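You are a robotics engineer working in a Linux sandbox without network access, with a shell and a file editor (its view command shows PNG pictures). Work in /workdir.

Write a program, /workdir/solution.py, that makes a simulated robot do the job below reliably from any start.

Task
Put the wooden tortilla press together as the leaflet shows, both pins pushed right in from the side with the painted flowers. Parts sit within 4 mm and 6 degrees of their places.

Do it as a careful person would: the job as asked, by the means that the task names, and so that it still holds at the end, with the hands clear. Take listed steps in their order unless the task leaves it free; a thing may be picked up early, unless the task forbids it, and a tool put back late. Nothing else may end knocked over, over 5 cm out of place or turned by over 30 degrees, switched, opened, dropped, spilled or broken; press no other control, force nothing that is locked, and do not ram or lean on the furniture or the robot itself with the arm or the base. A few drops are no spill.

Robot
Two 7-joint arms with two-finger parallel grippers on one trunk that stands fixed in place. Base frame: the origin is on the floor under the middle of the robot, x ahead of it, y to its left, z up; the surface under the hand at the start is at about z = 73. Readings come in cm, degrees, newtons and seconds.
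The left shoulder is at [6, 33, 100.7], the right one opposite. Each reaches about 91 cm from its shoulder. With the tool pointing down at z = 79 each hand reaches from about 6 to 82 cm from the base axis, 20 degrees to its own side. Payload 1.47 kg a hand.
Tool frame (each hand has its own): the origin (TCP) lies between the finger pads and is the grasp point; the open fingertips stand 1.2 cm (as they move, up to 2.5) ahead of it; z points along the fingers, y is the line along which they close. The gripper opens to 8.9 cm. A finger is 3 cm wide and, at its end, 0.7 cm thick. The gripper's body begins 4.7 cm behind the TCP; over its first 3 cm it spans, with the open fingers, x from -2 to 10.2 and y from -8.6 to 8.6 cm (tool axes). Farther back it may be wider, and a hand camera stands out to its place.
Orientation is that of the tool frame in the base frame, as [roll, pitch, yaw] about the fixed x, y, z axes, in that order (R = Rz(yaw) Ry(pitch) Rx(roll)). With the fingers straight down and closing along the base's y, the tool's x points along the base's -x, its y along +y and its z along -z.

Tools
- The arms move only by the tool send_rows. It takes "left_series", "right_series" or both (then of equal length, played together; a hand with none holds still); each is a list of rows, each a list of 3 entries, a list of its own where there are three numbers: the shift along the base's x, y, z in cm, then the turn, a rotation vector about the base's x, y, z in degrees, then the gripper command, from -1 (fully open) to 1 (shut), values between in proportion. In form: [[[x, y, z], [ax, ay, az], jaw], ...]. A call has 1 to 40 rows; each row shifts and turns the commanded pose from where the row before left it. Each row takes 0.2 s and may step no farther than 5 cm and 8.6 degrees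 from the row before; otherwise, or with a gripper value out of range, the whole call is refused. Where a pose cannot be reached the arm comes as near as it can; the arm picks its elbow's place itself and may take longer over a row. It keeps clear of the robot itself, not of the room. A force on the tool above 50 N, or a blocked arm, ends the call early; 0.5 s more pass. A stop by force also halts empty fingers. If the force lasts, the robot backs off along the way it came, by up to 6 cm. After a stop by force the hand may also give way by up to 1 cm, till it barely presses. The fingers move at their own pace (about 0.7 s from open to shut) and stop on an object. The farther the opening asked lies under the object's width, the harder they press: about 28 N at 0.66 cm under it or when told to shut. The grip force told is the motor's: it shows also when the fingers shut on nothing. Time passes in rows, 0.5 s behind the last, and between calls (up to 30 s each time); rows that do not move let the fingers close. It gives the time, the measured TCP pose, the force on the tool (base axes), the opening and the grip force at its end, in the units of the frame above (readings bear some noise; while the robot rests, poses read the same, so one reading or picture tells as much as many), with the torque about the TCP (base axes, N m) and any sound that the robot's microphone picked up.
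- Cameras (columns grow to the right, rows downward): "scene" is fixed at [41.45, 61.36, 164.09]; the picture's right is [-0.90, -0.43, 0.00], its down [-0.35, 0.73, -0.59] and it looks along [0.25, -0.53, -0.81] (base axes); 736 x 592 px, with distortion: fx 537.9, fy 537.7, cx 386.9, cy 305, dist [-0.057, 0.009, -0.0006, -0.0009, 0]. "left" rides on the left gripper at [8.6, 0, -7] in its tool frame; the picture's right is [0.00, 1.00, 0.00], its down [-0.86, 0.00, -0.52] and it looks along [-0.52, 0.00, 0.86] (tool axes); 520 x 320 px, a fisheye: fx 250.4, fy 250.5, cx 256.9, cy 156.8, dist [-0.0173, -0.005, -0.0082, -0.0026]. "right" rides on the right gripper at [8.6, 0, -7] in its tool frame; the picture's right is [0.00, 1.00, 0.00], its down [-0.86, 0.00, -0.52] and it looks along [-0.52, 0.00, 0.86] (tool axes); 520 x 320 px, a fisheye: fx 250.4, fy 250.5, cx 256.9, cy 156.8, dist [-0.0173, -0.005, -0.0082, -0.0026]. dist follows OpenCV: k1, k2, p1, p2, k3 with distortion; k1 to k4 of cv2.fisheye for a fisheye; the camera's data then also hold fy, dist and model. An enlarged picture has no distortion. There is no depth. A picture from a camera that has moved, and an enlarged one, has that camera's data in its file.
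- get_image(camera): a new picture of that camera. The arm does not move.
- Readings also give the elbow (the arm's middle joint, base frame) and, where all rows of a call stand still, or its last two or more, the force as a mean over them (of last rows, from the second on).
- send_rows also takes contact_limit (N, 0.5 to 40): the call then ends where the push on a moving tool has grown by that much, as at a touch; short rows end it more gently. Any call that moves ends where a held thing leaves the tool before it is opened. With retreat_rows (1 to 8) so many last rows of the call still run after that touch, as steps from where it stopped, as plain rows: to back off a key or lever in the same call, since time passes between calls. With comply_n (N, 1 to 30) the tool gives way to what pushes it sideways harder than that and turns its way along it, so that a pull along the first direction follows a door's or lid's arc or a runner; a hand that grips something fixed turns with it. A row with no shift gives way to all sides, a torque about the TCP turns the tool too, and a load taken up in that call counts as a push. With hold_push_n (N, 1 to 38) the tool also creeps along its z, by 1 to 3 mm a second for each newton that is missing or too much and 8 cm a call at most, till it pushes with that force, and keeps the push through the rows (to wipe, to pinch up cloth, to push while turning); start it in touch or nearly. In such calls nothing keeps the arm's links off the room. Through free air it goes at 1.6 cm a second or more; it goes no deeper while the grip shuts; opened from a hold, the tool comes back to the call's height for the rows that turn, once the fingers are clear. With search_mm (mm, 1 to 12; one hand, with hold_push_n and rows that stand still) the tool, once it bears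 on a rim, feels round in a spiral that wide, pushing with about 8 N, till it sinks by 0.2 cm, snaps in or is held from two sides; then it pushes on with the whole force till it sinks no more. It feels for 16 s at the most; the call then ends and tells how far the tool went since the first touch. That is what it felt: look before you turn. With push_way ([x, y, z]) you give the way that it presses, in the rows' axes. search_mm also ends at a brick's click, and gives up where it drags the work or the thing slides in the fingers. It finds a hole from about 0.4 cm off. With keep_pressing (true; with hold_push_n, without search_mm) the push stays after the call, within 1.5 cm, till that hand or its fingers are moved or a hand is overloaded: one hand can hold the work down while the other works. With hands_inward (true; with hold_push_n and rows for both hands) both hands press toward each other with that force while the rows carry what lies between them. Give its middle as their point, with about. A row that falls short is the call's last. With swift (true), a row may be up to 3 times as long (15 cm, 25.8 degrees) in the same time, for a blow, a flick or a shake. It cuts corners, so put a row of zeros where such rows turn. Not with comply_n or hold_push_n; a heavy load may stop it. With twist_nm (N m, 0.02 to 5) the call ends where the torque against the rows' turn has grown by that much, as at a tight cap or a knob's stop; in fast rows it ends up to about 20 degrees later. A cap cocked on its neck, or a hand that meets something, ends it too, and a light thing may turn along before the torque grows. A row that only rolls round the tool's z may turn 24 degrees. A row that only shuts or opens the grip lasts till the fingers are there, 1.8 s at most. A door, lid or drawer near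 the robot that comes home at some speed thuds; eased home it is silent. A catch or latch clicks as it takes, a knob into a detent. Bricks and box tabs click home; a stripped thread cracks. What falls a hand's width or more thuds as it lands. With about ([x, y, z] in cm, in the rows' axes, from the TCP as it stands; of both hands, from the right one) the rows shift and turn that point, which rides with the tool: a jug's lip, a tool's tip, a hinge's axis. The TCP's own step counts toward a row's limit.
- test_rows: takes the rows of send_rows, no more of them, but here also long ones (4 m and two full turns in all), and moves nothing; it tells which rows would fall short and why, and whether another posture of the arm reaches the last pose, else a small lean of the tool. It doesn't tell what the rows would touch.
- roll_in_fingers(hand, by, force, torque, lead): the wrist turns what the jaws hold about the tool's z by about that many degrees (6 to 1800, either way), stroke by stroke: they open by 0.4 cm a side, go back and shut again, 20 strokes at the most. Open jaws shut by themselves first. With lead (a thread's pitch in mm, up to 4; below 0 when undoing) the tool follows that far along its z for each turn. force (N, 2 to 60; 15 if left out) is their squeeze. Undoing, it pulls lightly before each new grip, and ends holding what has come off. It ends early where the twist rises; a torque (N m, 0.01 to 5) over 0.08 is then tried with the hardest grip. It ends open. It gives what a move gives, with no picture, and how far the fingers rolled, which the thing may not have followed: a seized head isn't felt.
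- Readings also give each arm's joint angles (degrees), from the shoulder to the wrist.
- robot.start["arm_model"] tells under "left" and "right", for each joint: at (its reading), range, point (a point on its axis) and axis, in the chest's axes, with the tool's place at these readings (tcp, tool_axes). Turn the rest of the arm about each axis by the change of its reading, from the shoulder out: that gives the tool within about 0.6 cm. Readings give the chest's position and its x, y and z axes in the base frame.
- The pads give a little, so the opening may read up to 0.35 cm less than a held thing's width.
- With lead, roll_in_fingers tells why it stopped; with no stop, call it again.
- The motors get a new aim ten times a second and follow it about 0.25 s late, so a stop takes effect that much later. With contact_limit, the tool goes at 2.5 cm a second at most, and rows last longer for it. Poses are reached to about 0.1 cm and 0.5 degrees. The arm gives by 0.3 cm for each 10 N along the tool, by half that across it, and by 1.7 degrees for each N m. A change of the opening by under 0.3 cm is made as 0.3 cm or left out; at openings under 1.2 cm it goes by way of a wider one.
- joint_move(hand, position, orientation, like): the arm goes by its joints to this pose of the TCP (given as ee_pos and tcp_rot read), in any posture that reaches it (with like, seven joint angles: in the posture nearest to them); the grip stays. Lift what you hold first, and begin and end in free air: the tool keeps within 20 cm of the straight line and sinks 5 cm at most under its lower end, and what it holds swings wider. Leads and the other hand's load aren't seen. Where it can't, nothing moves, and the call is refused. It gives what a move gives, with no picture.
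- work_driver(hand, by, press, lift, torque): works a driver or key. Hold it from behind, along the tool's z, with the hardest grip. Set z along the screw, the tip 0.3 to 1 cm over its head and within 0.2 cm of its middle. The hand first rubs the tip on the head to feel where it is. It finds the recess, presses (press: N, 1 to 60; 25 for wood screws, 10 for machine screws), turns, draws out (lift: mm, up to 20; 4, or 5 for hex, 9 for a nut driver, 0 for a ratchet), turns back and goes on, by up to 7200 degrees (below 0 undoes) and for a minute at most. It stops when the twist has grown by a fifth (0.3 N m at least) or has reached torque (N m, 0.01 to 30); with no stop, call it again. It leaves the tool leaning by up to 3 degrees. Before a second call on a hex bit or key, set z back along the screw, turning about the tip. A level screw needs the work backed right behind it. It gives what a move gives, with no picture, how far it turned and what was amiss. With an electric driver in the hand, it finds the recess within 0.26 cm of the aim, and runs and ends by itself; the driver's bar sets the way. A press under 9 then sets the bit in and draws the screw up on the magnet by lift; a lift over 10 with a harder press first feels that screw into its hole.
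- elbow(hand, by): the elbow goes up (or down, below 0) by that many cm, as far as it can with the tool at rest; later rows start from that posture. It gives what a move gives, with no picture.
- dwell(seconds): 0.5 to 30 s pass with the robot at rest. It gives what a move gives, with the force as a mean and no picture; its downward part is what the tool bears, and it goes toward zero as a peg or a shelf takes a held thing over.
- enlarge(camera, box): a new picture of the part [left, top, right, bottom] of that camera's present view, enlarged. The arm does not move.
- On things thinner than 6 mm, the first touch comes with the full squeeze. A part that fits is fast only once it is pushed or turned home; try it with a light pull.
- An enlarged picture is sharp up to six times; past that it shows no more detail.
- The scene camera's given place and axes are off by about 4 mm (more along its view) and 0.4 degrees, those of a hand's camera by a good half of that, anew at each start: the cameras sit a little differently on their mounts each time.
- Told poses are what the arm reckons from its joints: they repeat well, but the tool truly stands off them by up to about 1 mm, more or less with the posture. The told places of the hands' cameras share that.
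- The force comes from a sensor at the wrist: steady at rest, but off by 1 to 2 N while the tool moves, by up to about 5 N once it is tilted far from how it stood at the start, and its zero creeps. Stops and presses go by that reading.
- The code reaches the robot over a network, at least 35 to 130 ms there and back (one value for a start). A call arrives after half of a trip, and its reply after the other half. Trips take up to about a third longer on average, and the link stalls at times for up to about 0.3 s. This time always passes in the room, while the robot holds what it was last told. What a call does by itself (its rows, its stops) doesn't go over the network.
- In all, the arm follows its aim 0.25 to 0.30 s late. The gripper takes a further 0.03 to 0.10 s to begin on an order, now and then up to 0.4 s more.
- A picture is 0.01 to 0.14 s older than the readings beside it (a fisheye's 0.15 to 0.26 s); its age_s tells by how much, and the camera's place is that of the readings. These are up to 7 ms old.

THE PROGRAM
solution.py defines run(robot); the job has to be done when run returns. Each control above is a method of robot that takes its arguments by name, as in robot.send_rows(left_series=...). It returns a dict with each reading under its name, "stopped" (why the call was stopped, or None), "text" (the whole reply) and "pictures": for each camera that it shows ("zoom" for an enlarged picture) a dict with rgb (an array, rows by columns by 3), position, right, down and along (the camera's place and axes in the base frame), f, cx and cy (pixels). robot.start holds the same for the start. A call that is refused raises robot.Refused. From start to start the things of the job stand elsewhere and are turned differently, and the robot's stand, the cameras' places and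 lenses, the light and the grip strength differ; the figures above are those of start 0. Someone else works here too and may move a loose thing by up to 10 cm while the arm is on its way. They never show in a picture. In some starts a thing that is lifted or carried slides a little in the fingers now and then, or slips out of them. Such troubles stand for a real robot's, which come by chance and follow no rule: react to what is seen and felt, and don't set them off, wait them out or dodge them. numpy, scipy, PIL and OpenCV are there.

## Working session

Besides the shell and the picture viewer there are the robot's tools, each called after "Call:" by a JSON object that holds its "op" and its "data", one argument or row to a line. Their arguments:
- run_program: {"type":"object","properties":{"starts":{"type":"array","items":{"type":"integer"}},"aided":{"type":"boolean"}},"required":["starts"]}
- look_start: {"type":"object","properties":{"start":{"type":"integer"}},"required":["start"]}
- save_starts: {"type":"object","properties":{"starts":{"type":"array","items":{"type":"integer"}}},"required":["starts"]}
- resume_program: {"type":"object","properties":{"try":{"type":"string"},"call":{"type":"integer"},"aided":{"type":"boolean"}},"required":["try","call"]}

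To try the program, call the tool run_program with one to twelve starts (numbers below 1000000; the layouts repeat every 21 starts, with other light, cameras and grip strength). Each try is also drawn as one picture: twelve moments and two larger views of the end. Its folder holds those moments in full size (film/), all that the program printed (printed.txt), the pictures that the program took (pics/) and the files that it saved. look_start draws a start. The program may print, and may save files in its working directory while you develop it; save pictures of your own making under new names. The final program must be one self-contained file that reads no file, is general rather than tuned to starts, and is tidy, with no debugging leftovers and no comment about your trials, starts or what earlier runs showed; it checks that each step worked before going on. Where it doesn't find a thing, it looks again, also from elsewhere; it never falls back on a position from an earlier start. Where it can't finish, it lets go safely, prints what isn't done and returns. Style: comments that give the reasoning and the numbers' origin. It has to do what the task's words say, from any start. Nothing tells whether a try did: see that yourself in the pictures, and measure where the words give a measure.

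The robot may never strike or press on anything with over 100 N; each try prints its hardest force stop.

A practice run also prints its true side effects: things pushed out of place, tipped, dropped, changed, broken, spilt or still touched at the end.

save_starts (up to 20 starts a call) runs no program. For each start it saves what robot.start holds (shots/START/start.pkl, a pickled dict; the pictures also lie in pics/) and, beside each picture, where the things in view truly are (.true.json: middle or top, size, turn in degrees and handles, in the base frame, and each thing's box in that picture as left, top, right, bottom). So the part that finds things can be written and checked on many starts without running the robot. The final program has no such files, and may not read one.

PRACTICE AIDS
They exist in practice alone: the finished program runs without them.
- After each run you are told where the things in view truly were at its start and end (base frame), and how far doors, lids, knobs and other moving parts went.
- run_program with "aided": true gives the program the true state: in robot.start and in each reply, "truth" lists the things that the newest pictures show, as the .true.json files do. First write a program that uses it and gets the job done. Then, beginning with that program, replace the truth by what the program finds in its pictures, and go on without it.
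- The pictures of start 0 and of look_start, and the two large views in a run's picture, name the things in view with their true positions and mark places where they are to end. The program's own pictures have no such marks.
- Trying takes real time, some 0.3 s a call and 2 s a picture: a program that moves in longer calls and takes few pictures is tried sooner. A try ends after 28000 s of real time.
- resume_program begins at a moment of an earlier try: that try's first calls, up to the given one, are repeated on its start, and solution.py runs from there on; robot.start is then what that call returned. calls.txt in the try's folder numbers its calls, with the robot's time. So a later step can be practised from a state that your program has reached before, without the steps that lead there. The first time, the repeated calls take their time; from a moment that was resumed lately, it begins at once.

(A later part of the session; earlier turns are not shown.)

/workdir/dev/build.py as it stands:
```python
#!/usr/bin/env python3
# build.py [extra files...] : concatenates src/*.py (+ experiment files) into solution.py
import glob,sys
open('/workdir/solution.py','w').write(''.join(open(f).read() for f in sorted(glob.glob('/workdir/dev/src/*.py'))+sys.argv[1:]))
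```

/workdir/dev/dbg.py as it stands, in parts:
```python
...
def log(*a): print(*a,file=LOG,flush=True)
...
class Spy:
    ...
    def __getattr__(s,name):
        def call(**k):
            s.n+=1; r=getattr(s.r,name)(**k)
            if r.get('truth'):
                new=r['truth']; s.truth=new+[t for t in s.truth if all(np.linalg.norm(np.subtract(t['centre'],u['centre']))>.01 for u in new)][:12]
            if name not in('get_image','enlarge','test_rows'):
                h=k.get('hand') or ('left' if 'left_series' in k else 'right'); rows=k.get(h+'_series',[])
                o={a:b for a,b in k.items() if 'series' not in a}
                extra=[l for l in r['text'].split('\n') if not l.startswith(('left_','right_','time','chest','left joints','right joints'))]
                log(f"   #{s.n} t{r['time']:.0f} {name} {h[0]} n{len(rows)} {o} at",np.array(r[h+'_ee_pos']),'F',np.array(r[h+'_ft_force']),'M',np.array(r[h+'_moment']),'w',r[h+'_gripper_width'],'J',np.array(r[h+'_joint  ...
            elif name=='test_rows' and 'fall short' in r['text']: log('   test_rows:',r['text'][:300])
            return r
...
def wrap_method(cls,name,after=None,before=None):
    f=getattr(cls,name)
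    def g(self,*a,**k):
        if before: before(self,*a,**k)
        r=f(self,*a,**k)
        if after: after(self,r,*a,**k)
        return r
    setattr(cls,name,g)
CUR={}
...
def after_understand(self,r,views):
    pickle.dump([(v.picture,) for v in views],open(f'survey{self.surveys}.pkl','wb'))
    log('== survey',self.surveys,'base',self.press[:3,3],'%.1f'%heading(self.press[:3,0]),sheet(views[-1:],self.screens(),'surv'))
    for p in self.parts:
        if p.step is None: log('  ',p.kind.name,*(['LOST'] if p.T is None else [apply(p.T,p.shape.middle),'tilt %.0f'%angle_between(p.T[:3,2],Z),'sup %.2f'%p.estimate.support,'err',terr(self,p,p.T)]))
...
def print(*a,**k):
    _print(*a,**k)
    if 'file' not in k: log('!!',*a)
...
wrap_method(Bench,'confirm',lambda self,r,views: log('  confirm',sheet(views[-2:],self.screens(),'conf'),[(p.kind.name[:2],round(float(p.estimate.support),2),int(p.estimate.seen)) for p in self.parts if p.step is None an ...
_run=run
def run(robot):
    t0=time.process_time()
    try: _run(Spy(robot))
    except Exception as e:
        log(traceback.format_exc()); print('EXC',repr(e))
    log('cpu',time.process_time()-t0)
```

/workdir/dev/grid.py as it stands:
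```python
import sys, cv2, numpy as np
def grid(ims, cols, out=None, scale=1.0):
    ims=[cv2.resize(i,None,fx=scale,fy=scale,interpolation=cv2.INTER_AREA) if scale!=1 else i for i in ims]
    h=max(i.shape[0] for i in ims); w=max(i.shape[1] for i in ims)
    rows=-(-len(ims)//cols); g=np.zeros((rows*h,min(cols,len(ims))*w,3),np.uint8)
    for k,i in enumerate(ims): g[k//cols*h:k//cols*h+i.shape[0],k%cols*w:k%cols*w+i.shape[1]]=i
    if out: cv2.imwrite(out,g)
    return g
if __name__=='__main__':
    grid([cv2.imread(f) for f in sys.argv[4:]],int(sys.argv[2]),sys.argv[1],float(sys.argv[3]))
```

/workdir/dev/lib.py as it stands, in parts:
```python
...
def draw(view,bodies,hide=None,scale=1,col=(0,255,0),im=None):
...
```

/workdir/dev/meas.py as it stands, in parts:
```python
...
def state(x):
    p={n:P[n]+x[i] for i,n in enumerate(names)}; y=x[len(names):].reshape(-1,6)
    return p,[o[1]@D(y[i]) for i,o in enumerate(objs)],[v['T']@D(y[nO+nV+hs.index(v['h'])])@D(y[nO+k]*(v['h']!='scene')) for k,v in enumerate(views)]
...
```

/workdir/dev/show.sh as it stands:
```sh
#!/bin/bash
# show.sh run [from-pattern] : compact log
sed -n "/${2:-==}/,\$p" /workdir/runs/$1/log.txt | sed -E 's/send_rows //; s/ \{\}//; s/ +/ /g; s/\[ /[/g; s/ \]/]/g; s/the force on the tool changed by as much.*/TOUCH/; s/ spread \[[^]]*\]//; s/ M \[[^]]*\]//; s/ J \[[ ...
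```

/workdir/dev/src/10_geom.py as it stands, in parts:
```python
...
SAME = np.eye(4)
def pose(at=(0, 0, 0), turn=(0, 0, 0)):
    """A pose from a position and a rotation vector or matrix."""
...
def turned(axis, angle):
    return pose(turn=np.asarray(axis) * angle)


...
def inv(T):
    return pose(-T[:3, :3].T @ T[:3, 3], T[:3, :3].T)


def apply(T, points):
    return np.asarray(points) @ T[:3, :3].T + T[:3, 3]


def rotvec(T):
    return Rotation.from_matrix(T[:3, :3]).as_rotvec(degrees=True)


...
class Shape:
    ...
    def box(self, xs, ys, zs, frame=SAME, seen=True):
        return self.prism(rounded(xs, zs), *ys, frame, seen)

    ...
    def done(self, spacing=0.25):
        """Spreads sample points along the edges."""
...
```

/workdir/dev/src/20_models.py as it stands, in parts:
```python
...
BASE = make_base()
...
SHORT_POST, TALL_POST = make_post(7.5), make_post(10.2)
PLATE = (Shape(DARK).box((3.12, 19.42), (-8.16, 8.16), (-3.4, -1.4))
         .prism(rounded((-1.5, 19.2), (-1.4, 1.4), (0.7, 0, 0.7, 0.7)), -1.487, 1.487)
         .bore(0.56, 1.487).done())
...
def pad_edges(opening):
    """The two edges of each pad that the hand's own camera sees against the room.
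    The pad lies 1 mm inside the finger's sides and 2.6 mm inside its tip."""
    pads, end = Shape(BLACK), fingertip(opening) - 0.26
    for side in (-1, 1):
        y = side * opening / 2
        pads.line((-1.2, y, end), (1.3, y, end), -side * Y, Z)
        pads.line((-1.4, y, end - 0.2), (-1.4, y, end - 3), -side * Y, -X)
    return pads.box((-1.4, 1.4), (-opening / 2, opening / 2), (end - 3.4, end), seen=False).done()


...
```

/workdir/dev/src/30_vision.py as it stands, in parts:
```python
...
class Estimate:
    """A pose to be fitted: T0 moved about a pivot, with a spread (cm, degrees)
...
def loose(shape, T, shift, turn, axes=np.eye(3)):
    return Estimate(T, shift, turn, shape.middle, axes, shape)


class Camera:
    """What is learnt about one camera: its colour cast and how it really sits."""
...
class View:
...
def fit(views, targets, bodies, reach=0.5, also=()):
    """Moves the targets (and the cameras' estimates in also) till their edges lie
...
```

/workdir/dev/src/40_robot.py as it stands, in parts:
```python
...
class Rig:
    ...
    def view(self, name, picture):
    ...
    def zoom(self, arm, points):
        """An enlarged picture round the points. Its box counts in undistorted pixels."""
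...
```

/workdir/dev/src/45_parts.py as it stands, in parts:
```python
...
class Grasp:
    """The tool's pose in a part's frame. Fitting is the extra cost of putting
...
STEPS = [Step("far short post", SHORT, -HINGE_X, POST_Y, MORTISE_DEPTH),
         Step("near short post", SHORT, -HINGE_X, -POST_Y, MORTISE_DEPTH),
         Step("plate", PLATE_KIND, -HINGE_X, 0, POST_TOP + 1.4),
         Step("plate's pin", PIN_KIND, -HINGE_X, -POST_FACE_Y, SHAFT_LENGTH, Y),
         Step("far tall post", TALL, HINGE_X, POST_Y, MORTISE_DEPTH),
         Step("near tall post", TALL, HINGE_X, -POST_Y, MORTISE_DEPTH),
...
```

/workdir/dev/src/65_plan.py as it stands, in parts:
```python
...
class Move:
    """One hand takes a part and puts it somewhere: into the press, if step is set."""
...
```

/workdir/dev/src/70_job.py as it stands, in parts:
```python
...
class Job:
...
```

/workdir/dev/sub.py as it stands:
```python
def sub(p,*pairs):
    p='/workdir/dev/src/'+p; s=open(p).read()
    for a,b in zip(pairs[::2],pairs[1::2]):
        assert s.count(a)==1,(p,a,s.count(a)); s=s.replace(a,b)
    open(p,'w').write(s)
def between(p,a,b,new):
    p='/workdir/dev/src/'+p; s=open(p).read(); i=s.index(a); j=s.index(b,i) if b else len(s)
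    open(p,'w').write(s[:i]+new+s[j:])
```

```bash
cd /workdir; sed -i "s/print('EXC',repr(e))/print('EXC',repr(e)[:150])/" dev/dbg.py; for s in 5 3; do dev/show.sh 016_start$s "== survey" 200 | grep -v "^ #" | head -42 | grep -v -i "qhull\|^$" | cut -c1-200; done
```

```text
== survey 1 base [65.68 -0.21 77.37] -89.8 d002_surv.jpg
 short post [70.17 -32.42 77.72] tilt 0 sup 0.90 err [0.07 -0.02 0.12]
 short post [67.75 -20.2 77.72] tilt 0 sup 0.85 err [0.05 -0. 0.12]
 plate [65.76 26.28 76.37] tilt 0 sup 0.80 err [-0.14 -0.02 0.07]
 pin [54.28 -27.32 75.69] tilt 0 sup 0.96 err [0.18 -0.02 0.09]
 tall post [77.82 -13.67 79.07] tilt 0 sup 0.90 err [0.02 0.03 0.07]
 tall post [76.68 -32.61 79.07] tilt 0 sup 0.92 err [0.08 -0.01 0.07]
 lever [42.76 4.02 75.11] tilt 2 sup 0.89 err [-0.04 -0.08 0.11]
 pin [54.27 -20.27 75.69] tilt 0 sup 0.94 err [0.17 0.03 0.09]
== far short post: short post right cost 2.2 w1.8 from [67.75 -20.2 79.87] to [68.16 11.09 80.79] final tilt 30
 confirm d003_conf.jpg [('sh', 0.9, 15), ('sh', 0.88, 15), ('pl', 0.89, 112), ('pi', 0.87, 7), ('ta', 0.98, 14), ('ta', 0.99, 26), ('le', 0.99, 58), ('pi', 0.86, 15)]
 picked slip [-0. 0.03 -0.01 0.31 -0.02 -0.08]
 meas d004 sup 0.92/42 base 0.87 slip [-0.13 -0.11 0.27 -0.03 -0.3 -0.86] off [-0.11 -0.16 5.38 -0.14 0.47 0.82] err [0.1 0. -0.06]
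 meas d005 sup 0.92/42 base 0.84 slip [-0.14 -0.11 0.26 0.04 -0.24 -0.74] off [-0.03 0.01 3.04 0.23 -0.21 -0.02] err [0.15 0.01 -0.08]
 meas d006 sup 0.88/40 base 0.83 left -0.11 off [-0.22 0.09 -0.05 0.64 -0.04 -2.39] err [0.27 0.2 -0.]
Traceback (most recent call last):
 File "solution.py", line 1701, in run
 try: _run(Spy(robot))
 ~~~~^^^^^^^^^^^^
 File "solution.py", line 1620, in run
 job.work()
 ~~~~~~~~^^
 File "solution.py", line 1412, in work
 self.install(move) if move.step else self.put_down(move, move.to)
 ~~~~~~~~~~~~^^^^^^
 File "solution.py", line 1586, in install
 self.check_place(move, place)
 ~~~~~~~~~~~~~~~~^^^^^^^^^^^^^
 File "solution.py", line 1592, in check_place
 estimate, _ = self.measure(move)
 ~~~~~~~~~~~~^^^^^^
 File "solution.py", line 1665, in g
 r=f(self,*a,**k)
 File "solution.py", line 1529, in measure
 views = [rig.look(arm.name), rig.zoom(arm, np.vstack([hinge, near])), side]
 ~~~~~~~~^^^^^^^^^^
 File "solution.py", line 791, in look
 return self.view(name, self.robot.get_image(camera=name)["pictures"][name])
 ~~~~~~~~~^^^^^^^^^^^^^^^^^^^^^^^^^^^^^^^^^^^^^^^^^^^^^^^^^^^^^^^^^^^
 File "solution.py", line 785, in view
 pads = loose(pad_edges(arm.opening), arm.T, 0, 0)
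 ~~~~~~~~~^^^^^^^^^^^^^
== survey 1 base [65.71 -0.22 77.27] -89.9 d002_surv.jpg
 short post [72.22 -35.35 77.62] tilt 0 sup 0.94 err [0.02 -0.05 0.02]
 short post [65.22 -18.03 77.62] tilt 0 sup 0.85 err [0.02 -0.03 0.02]
 plate [65.83 26.32 76.27] tilt 0 sup 0.80 err [-0.07 0.02 -0.03]
 pin [54.22 -27.28 75.59] tilt 0 sup 0.96 err [0.12 0.02 -0.01]
 tall post [65.72 -33.74 78.97] tilt 0 sup 0.85 err [0.02 -0.04 -0.03]
 tall post [71.11 -19.72 78.97] tilt 0 sup 0.76 err [0.01 -0.02 -0.03]
 lever [41.36 -1.97 74.26] tilt 0 sup 0.82 err [-0.04 -0.07 -0.04]
 pin [54.22 -20.33 75.59] tilt 0 sup 0.91 err [0.12 -0.03 -0.01]
== far short post: short post right cost 2.4 w3.0 from [65.22 -18.03 79.77] to [68.2 11.08 80.67] final tilt 30
 confirm d003_conf.jpg [('sh', 0.98, 28), ('sh', 0.9, 20), ('pl', 0.87, 109), ('pi', 0.93, 7), ('ta', 0.89, 44), ('ta', 0.91, 26), ('le', 0.98, 47), ('pi', 0.73, 7)]
 picked slip [-0.02 0.05 -0.11 0.4 -0.52 -0.26]
 meas d004 sup 0.92/46 base 0.85 slip [-0.17 -0.01 0.02 0.5 -1.42 -0.42] off [-0.09 0.21 5.53 0.7 -0.3 0.42] err [0.02 -0.09 0.03]
 meas d005 sup 0.85/45 base 0.83 slip [-0.26 0.01 0.01 0.25 -0.52 -0.6] off [0.05 0.1 3.09 -0.73 0.21 0.04] err [0.03 0. 0.03]
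 meas d006 sup 0.96/46 base 0.83 left 0.08 off [-0.05 -0.01 0.05 0.56 -0.22 -0.47] err [0.04 -0. 0.]
== near short post: short post right cost 1.0 w1.8 from [72.22 -35.35 79.77] to [63.24 11.05 80.72] final tilt 20
 confirm d007_conf.jpg [('sh', 0.97, 15), ('pl', 0.87, 109), ('pi', 0.98, 8), ('ta', 0.99, 15), ('ta', 0.89, 19), ('le', 0.99, 56), ('pi', 0.93, 8)]
 picked slip [0.05 0.02 -0.14 -0.12 0.22 0.15]
 meas d008 sup 0.90/41 base 0.82 slip [0.1 -0.13 -0.11 -0.16 0.05 0.16] off [0.17 0.08 5.47 0.17 0.15 -0.21] err [0.08 -0.1 0.07] [-0.05 -0.01 0.06]1.0
 meas d009 sup 0.88/41 base 0.83 slip [0.1 -0.14 -0.12 -0.23 -0.36 0.15] off [0.04 -0.01 3.07 0.03 0.44 -0.19] err [0.08 -0.06 -0.01] [-0.05 -0. 0.05]0.9
 meas d010 sup 0.88/38 base 0.79 left 0.08 off [-0.01 0.01 0.05 -0.05 0.19 0.05] err [0.09 -0.03 0.03] [-0.05 -0.02 0.04]0.9
== plate: plate left cost 0.7 w3.0 from [56.87 26.31 77.27] to [65.79 11.07 80.72] final tilt 0
 confirm d011_conf.jpg [('pl', 0.81, 135), ('pi', 1.0, 8), ('ta', 0.9, 19), ('ta', 0.87, 16), ('le', 0.98, 56), ('pi', 0.98, 8)]
 picked slip [-0.04 -0.02 -0.01 -0.23 0.73 -0.16]
 meas d012 sup 0.73/158 base 0.61 slip [-0.03 -0.19 -0.12 -0.68 0.17 -0.2] off [-0.19 0.04 5.96 0.06 -0.78 -0.35] err [-0.17 -0.01 0.12] [-0.04 -0.03 0.08]0.7 [-0.02 -0.02 0.08]1.0
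 meas d013 sup 0.73/185 base 0.71 slip [-0.03 -0.17 -0.09 -0.45 -0.07 -0.12] off [0. -0.02 3.55 -0.21 -0.05 0.15] err [-0.17 0. 0.11] [-0.03 -0.05 0.16]0.8 [-0.02 -0.02 0.08]0.6
 meas d014 sup 0.69/216 base 0.73 left 0.07 off [0.07 0.08 0.02 0.21 -0.06 0.21] err [-0.14 0.04 0.05] [-0.03 0.01 0.17]0.8 [-0.02 -0. 0.14]0.8
== plate's pin: pin left cost 1.1 w2.3 from [51.15 -20.33 75.59] to [62.2 11.05 80.73] final tilt 15
 confirm d015_conf.jpg [('pi', 0.86, 8), ('ta', 0.93, 28), ('ta', 0.83, 40), ('le', 0.93, 24), ('pi', 0.91, 8)]
 picked slip [0.04 -0.09 0.05 -0.03 -1.03 -0.43]
 meas d016 sup 0.80/13 base 0.60 slip [0.01 -0.06 0. -0.07 -0.74 -0.28] off [-0.07 -10.27 3.26 -0.26 0.3 0.23] err [0.14 -0.04 0.04] [-0.1 0. 0.1]0.3 [-0.05 -0. 0.1]0.6 [0.08 0.05 0.11]0.5
 meas d017 sup 0.85/13 base 0.53 slip [0.05 -0.02 0.14 -0.07 -4.47 -0.34] off [0.1 -8.43 -0.15 3.99 -0.37 -0.17] err [0.21 -0.02 0.25] [-0.05 -0.01 0.07]0.1 [0.02 -0.05 0.07]0.7 [0.03 0.11 0.06]0.5
 meas d018 sup 0.92/13 base 0.56 slip [-0.05 -0.05 -0.1 0.04 0.84 -0.14] off [-0.06 -8.57 0.05 -5.41 -0.03 -0.22] err [-0.07 0.05 -0.02] [-0.05 0.01 0.05]0.2 [-0.02 -0.01 0.04]0.8 [0.02 0.16 0.03]0.5
 meas d019 sup 0.88/13 base 0.63 slip [0.01 -0.05 0.09 0.07 -3.5 0.07] off [0.09 -8.57 0.01 4.24 0.24 0.27] err [0.25 -0.05 0.23] [-0.02 -0. -0.23]0.2 [0.07 -0.09 0.07]0.7 [0.07 0.13 0.06]0.5
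 meas d020 sup 0.91/25 base 0.64 left -0.03 off [-0. -0.29 -0.01 -2.48 -1.36 0.28] err [-0.07 -0.02 -0.] [-0.02 0.06 0.08]0.5 [-0.04 -0.08 0.08]0.6 [0.05 0.18 0.03]0.6
Traceback (most recent call last):
 File "solution.py", line 1701, in run
 try: _run(Spy(robot))
 ~~~~^^^^^^^^^^^^
 File "solution.py", line 1620, in run
 job.work()
 ~~~~~~~~^^
```

```bash
cd /workdir; python3 dev/grid.py /tmp/a.png 1 1.0 runs/016_start3/d017_meas.jpg runs/016_start3/d018_meas.jpg runs/016_start5/d006_meas.jpg
```

```text
(no output)
```

View /tmp/a.png

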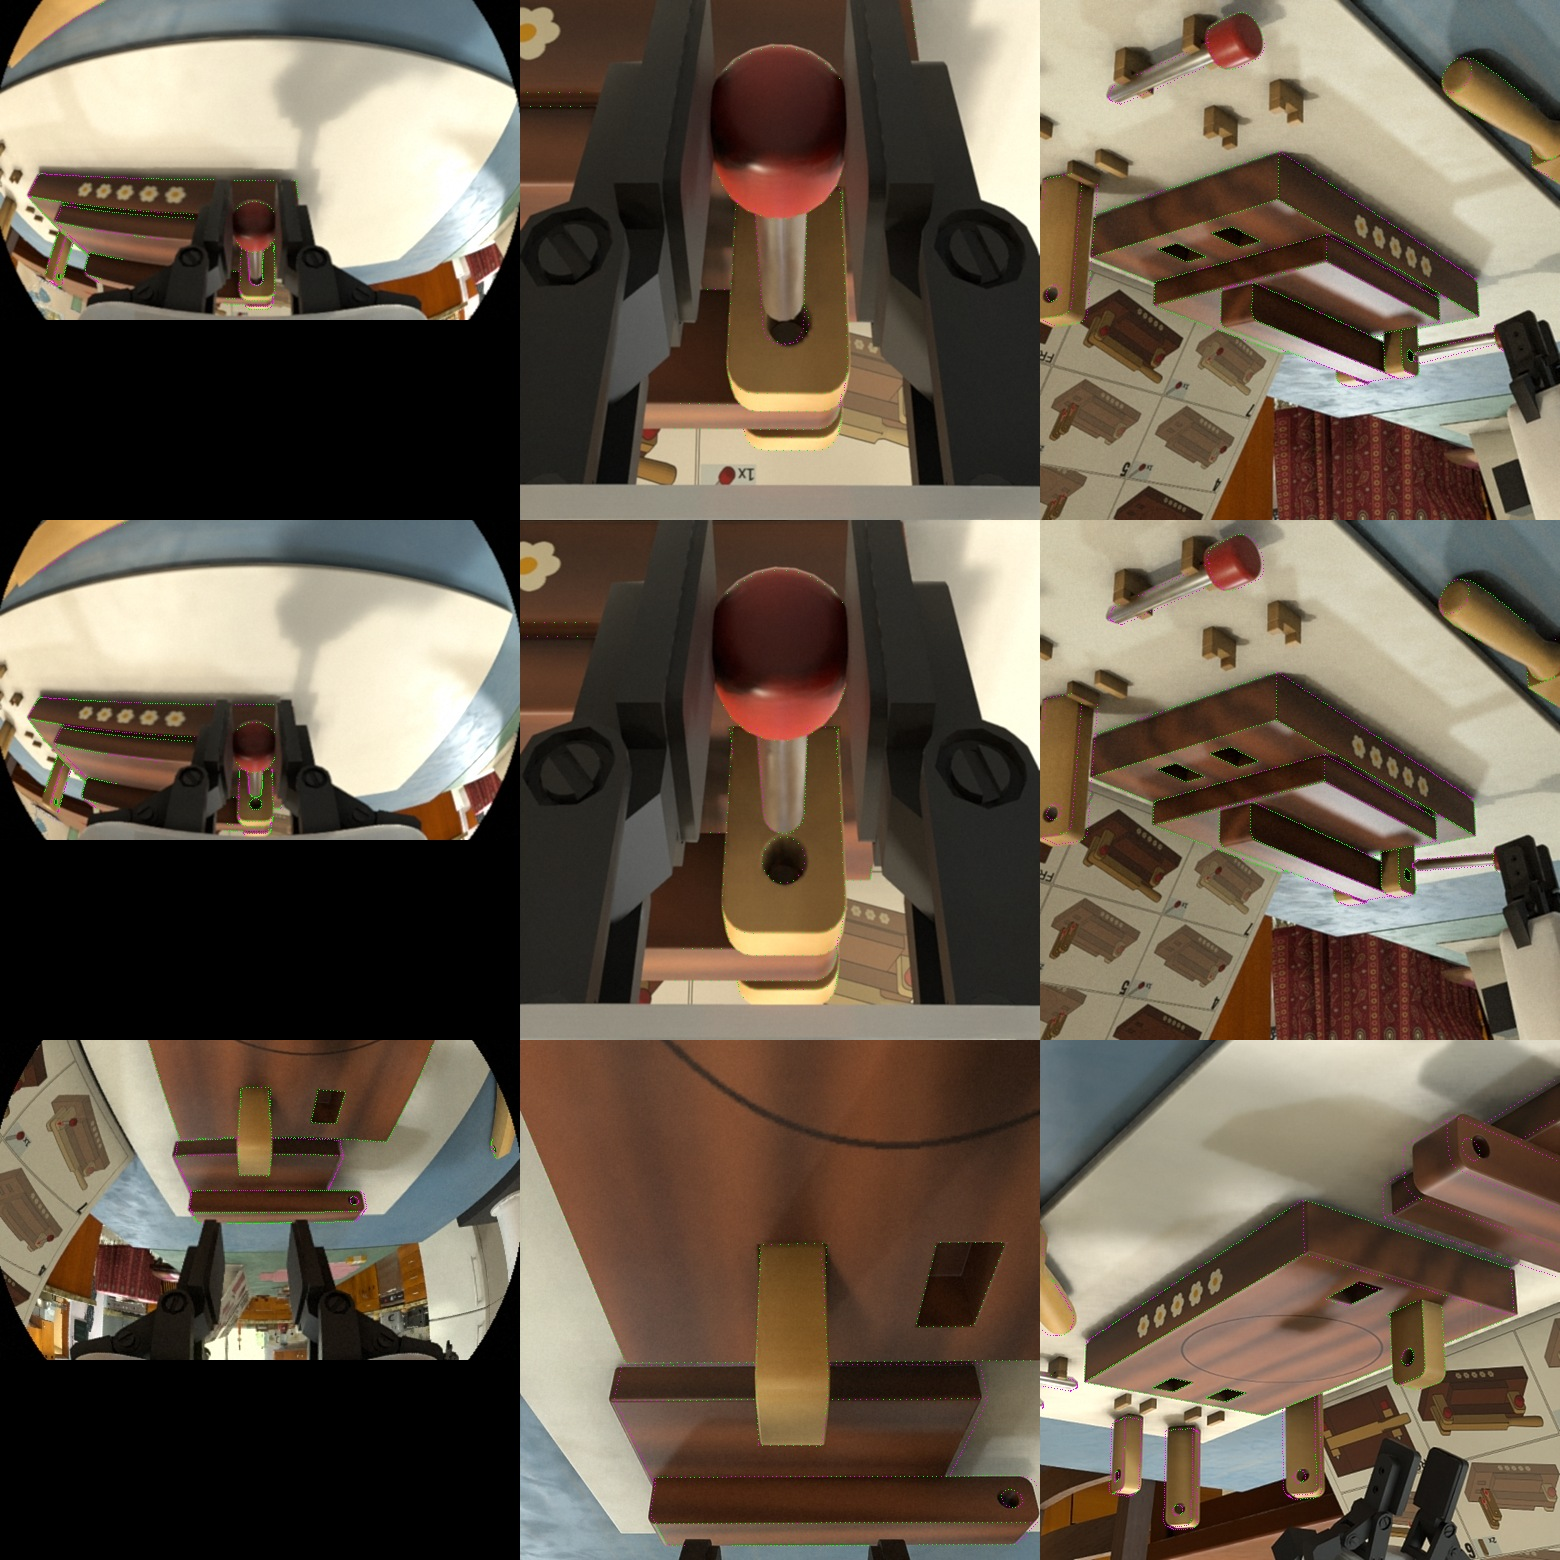

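```bash
cd /workdir; export OMP_NUM_THREADS=1 OPENBLAS_NUM_THREADS=1; ls runs/016_start5/pics | grep png | tail -14 | tr '\n' ' '; cat > /tmp/p.py <<'E'
exec(open('/workdir/dev/lib.py').read())
def pic(f):
    j=json.load(open(f[:-3]+'json')); j['rgb']=cv2.imread(f)[:,:,::-1].copy(); return j
fs=[f for f in sorted(glob.glob('/workdir/runs/016_start5/pics/*zoom.png')) if pic(f)['position'][1]>40]
p=pic(fs[2]); print(fs[2],{k:v for k,v in p.items() if k!='rgb'})
v=View(p,Camera(True),[])
B=[(BASE,pose((65.7,-.2,77.3),Z*-90)),(PLATE,pose((65.9,26.3,76.3))@pose(-PLATE.middle)),(SHORT_POST,pose((68.2,11.1,80.7),Z*90))]
B+=[(TALL_POST,pose(c,Z*y)@pose(-TALL_POST.middle)) for c,y in (((76.6,-32.6,79),-130),((77.8,-13.7,79),-128))]
a=draw(v,B,None,2)
es=[loose(s,T,.001,.001) for s,T in B]; v.wobble=Estimate(SAME,.5,.5); fit([v],es,[],1.0,[v.wobble]); print(v.wobble.x,[e.support for e in es])
cv2.imwrite('/tmp/a.png',np.hstack([a,draw(v,B,None,2)])[100:900])
E
python3 /tmp/p.py
```

```text
061_right.png 062_scene.png 068_right.png 072_zoom.png 073_right.png 074_zoom.png 076_zoom.png 077_right.png 078_zoom.png 084_zoom.png 085_right.png 086_zoom.png 093_zoom.png 094_right.png /workdir/runs/016_start5/pics/084_zoom.png {'position': [24.5, 57.07, 102.36], 'right': [0.8189, 0.574, 0.0064], 'down': [0.1597, -0.2385, 0.9579], 'along': [0.5514, -0.7834, -0.2869], 'f': 1041.1, 'cx': 232.2, 'cy': 361.8, 'age_s': 0.179}
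[-0.14 -0.09  0.16  0.01  0.12  0.1 ] [np.float64(0.7111625151377919), np.float64(0.7768692744580632), np.float64(0.940346410703212), np.float64(0.9074309308616735), np.float64(0.9219541924810984)]
```

View /tmp/a.png

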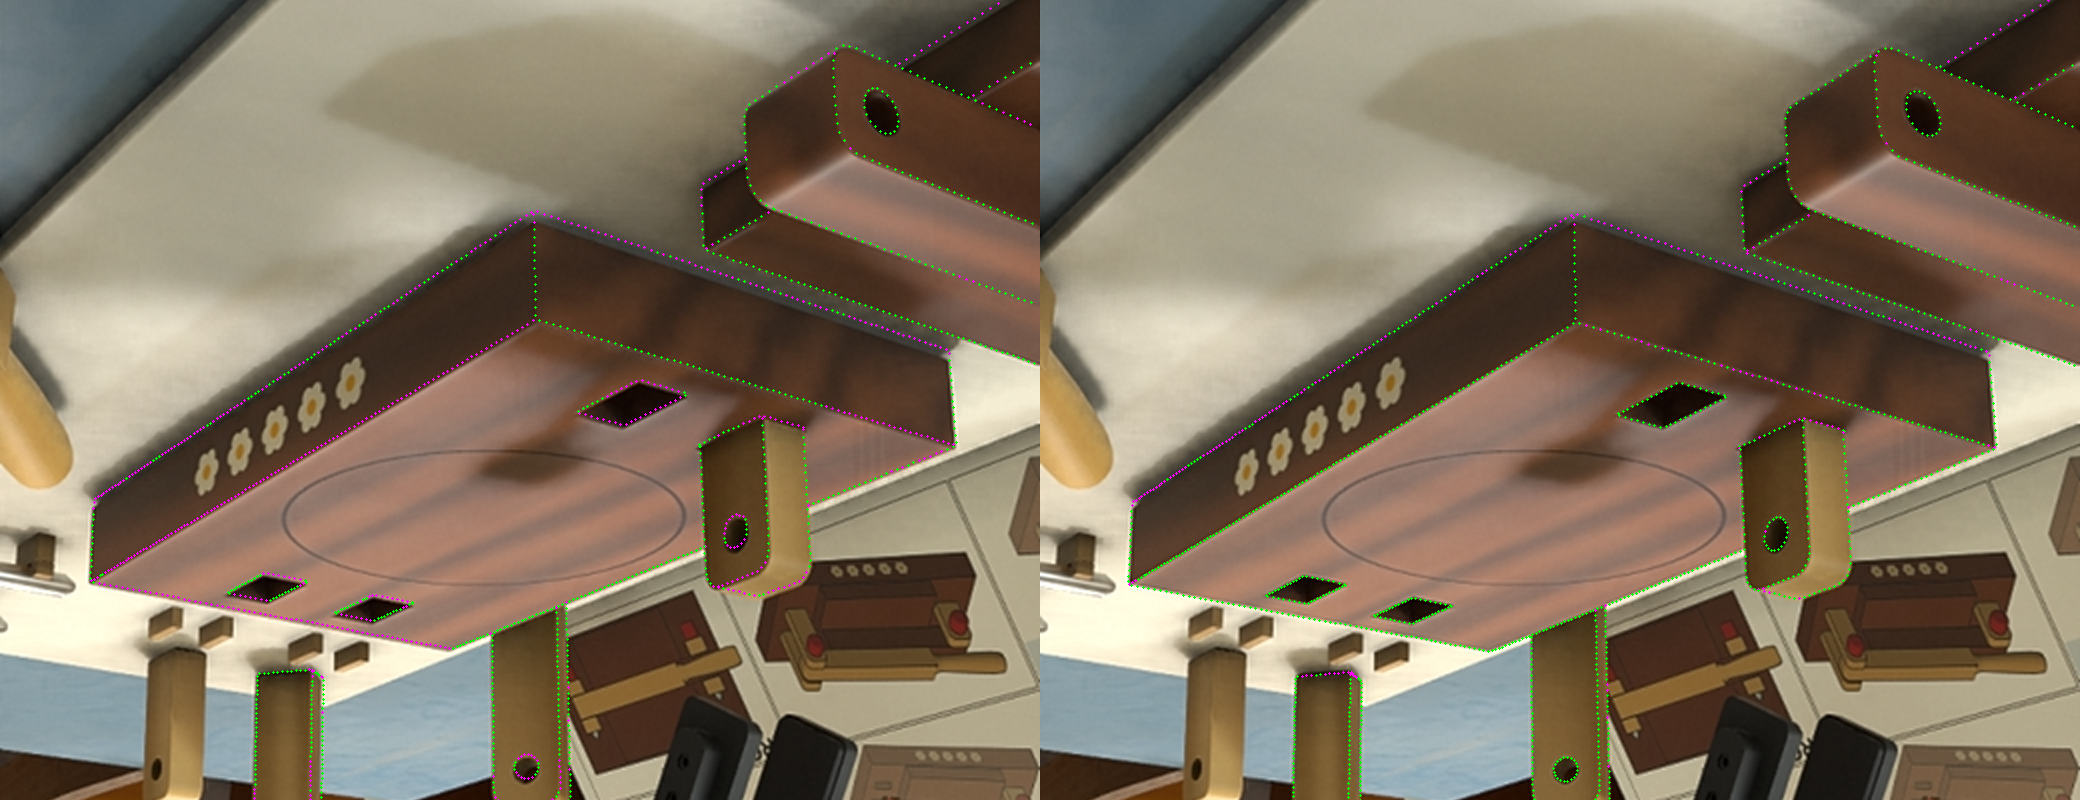

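```bash
cd /workdir; df -h /workdir | tail -1; du -sh runs; python3 - <<'E'
exec(open('/workdir/dev/sub.py').read())
sub('20_models.py',"    return pads.box((-1.4, 1.4), (-opening / 2, opening / 2), (end - 3.4, end), seen=False).done()","    return pads.box((-1.4, 1.4), (-0.1, 0.1), (end - 3.4, end), seen=False).done()")
s=open('/workdir/dev/dbg.py').read()
s=s.replace("            if name not in('get_image'","""            if name in('get_image','enlarge'):
                for key,p in r['pictures'].items():
                    s.pics.append({**{a:b for a,b in p.items() if a!='rgb'},'key':key}); p['idx']=len(s.pics)-1
            if name not in('get_image'""").replace("s.n=0;","s.n=0; s.pics=[]; CUR['spy']=s;")
s=s.replace("_run=run",'''SNAPS=[]
def snap(kind,b,m=None,**extra):
    rig=b.rig; P=b.parts
    SNAPS.append(dict(kind=kind,site=b.site,press=b.press,parts=[(p.T,STEPS.index(p.step) if p.step else None) for p in P],
        cams={n:(c.white,c.mount.x) for n,c in rig.cameras.items()},state={k:v for k,v in rig.state.items() if k not in('pictures','truth')},
        arms=[(P.index(a.load) if a.load else None,a.grip) for a in rig.arms],npic=len(rig.robot.pics),n=rig.robot.n,d=NPIC[0]+1,
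        move=m and (P.index(m.part),m.arm.name,m.grasp.T,m.grasp.width,m.to,STEPS.index(m.step) if m.step else None,m.origin),**extra))
def snap_truth(*a,**k): SNAPS[-1]['truth']=CUR['spy'].truth
wrap_method(Job,'measure',snap_truth,lambda self,m: snap('measure',self.bench,m))
wrap_method(Bench,'understand',lambda self,r,v:log('  mounts',*[c.mount.x for c in self.rig.cameras.values()]),lambda self,views: snap('survey',self,views=[(v.picture['idx'],v.state) for v in views],truth=CUR['spy'].truth))
wrap_method(Rig,'view',lambda self,r,*a: setattr(r,'state',{k:v for k,v in self.state.items() if k not in('pictures','truth')}))
_run=run''').replace("    log('cpu'","    pickle.dump((SNAPS,CUR['spy'].pics,{k:v for k,v in robot.start.items() if k!='pictures'},{n:{a:b for a,b in p.items() if a!='rgb'} for n,p in robot.start['pictures'].items()}),open('snaps.pkl','wb'))\n    log('cpu'")
s=s.replace("    pickle.dump([(v.picture,) for v in views],open(f'survey{self.surveys}.pkl','wb'))\n","")
open('/workdir/dev/dbg.py','w').write(s)
E
cat > dev/replay.py <<'E'
# offline replay of snapshots recorded by dbg.py
exec(open('/workdir/dev/lib.py').read())
class Run:
    def __init__(s,name):
        s.dir='/workdir/runs/'+name; s.snaps,s.pics,s.start,sp=pickle.load(open(s.dir+'/snaps.pkl','rb'))
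        s.files=[f for f in sorted(glob.glob(s.dir+'/pics/*.png'),key=lambda f:int(f.split('/')[-1].split('_')[0])) if not f.split('/')[-1].startswith('000')]
        s.start['pictures']={n:{**p,'rgb':cv2.imread(f'{s.dir}/pics/000_{n}.png')[:,:,::-1].copy()} for n,p in sp.items()}
        assert len(s.files)==len(s.pics),(len(s.files),len(s.pics))
    def pic(s,k): return {**s.pics[k],'rgb':cv2.imread(s.files[k])[:,:,::-1].copy()}
    def get_image(s,**k): s.k+=1; return {'pictures':{s.pics[s.k-1]['key']:s.pic(s.k-1)}}
    enlarge=get_image
    def job(s,sn):
        j=Job(s); b=j.bench; s.k=sn['npic']; j.rig.state=sn['state']; b.site,b.press=sn['site'],sn['press']; b.changed=False; j.left=0
        for p,(T,st) in zip(b.parts,sn['parts']): p.T=T; p.step=None if st is None else STEPS[st]
        for n,(w,x) in sn['cams'].items(): c=j.rig.cameras[n]; c.white=w; c.mount.move(x)
        for a,(l,g) in zip(j.rig.arms,sn['arms']): a.load=None if l is None else b.parts[l]; a.grip=g
        m=None
        if sn['move']:
            p,a,T,w,to,st,o=sn['move']; m=Move(0,b.parts[p],getattr(j.rig,a),Grasp(T,w),to,None if st is None else STEPS[st]); m.origin=o
        return j,m
    def views(s,j,sn):
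        out=[]
        for k,st in sn['views']: j.rig.state=st; out.append(j.rig.view(s.pics[k]['key'],s.pic(k)))
        return out
def p6(T): return np.r_[T[:3,3],rotvec(T)]
def off6(b,step,T):
    D=inv(b.press@step.goal)@T
    return p6(D@(turned(Z,180) if D[0,0]<0 else SAME))
def terr(truth,part,T):
    c=apply(T,part.shape.middle); n=part.kind.name.split()[0]
    return min([c-t['centre'] for t in truth if n in t['name']]+[np.full(3,99.)],key=np.linalg.norm)
E
python3 dev/build.py dev/dbg.py
```

```text
/dev/vda        252G  2.2G   79G   3% /
603M	runs
```

Call:
{"op": "run_program", "data": {
  "starts": [5,3],
  "aided": true
}}

```text
start 5: the program ran to its end; ended at 1084 s after 690 calls; force stops 0; side effects: none; picture: runs/017_start5/film.png
truly, at the start (base frame, cm): short post middle [67.7, -20.2, 77.6], turned -90.0 degrees; short post middle [70.1, -32.4, 77.6], turned -89.0 degrees; tall post middle [76.6, -32.6, 79.0], turned -130.0 degrees; tall post middle [77.8, -13.7, 79.0], turned -128.0 degrees; wooden press plate middle [65.9, 26.3, 76.3], turned 0.0 degrees; wooden press lever middle [42.8, 4.1, 75.0], turned 128.0 degrees; press pin middle [54.1, -20.3, 75.6], turned -90.0 degrees; press pin middle [54.1, -27.3, 75.6], turned -90.0 degrees; wooden press base middle [65.7, -0.2, 75.6], turned -90.0 degrees; press board middle [63.7, -0.2, 74.3], turned -90.0 degrees
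truly, at the end (base frame, cm): short post middle [69.6, 10.9, 78.5], turned 87.0 degrees; short post middle [64.5, 11.1, 78.5], turned 87.0 degrees; tall post middle [68.5, -11.7, 79.9], turned 87.0 degrees; tall post middle [63.4, -11.5, 79.9], turned 87.0 degrees; wooden press plate middle [66.7, 1.9, 79.7], turned -93.0 degrees; wooden press lever middle [66.7, 1.8, 83.4], turned -92.0 degrees; press pin middle [66.5, 11.0, 80.6], turned -93.0 degrees; press pin middle [65.3, -11.5, 83.4], turned -93.0 degrees; coconut bar middle [39.0, 69.1, 73.9], turned -175.0 degrees; milk fudge middle [53.0, 70.1, 73.9], turned 176.0 degrees
truly, parts that move: pink gift box right inner wall turns from 90 (shut) to 0 (open) degrees: 0 at the start, 0 to 0 on the way, 0 at the end; pink gift box right wall top turns from 90 (shut) to 0 (open) degrees: 0 at the start, 0 to 0 on the way, 0 at the end; pink gift box right lid wing turns from 90 (shut) to 0 (open) degrees: 0 at the start, 0 to 0 on the way, 0 at the end; pink gift box right back ear turns from 90 (shut) to 0 (open) degrees: 0 at the start, 0 to 0 on the way, 0 at the end
Trying again: the far short post doesn't go in.
Trying again: a part has been moved.
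Trying again: the far tall post doesn't go in.
Trying again: the lever's pin has shifted too far in the fingers.
Trying again: the lever's pin has shifted too far in the fingers.
Trying again: the lever's pin has shifted too far in the fingers.
The press is together.

start 3: the program ran to its end; ended at 833 s after 536 calls; force stops 0; side effects: none; picture: runs/017_start3/film.png
truly, at the start (base frame, cm): short post middle [65.2, -18.0, 77.6], turned -172.0 degrees; short post middle [72.2, -35.3, 77.6], turned -37.0 degrees; tall post middle [65.7, -33.7, 79.0], turned -112.0 degrees; tall post middle [71.1, -19.7, 79.0], turned -14.0 degrees; wooden press plate middle [65.9, 26.3, 76.3], turned 0.0 degrees; wooden press lever middle [41.4, -1.9, 74.3], turned 99.0 degrees; press pin middle [54.1, -20.3, 75.6], turned -90.0 degrees; press pin middle [54.1, -27.3, 75.6], turned -90.0 degrees; wooden press base middle [65.7, -0.2, 75.6], turned -90.0 degrees; press board middle [63.7, -0.2, 74.3], turned -90.0 degrees
truly, at the end (base frame, cm): short post middle [68.3, 11.1, 78.5], turned -90.0 degrees; short post middle [63.2, 11.1, 78.5], turned -90.0 degrees; tall post middle [63.2, -11.5, 79.9], turned -90.0 degrees; tall post middle [68.3, -11.5, 79.9], turned 91.0 degrees; wooden press plate middle [65.8, 2.1, 79.7], turned -90.0 degrees; wooden press lever middle [65.8, 1.9, 83.4], turned -89.0 degrees; press pin middle [65.2, 11.1, 80.6], turned -89.0 degrees; press pin middle [65.2, -11.6, 83.3], turned -90.0 degrees; coconut bar middle [39.0, 69.1, 73.9], turned -175.0 degrees; milk fudge middle [53.0, 70.1, 73.9], turned 176.0 degrees
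truly, parts that move: pink gift box right inner wall turns from 90 (shut) to 0 (open) degrees: 0 at the start, 0 to 0 on the way, 0 at the end; pink gift box right wall top turns from 90 (shut) to 0 (open) degrees: 0 at the start, 0 to 0 on the way, 0 at the end
Trying again: the right arm stopped on its way: stopped in row 40 (right hand): the held thing left the tool; the commanded pose is now the measured one.
Trying again: the left arm stopped on its way: stopped in row 5 (left hand): the held thing left the tool; the commanded pose is now the measured one.
Trying again: the right arm finds no way.
Trying again: the far tall post doesn't sit in its place.
The press is together.
```

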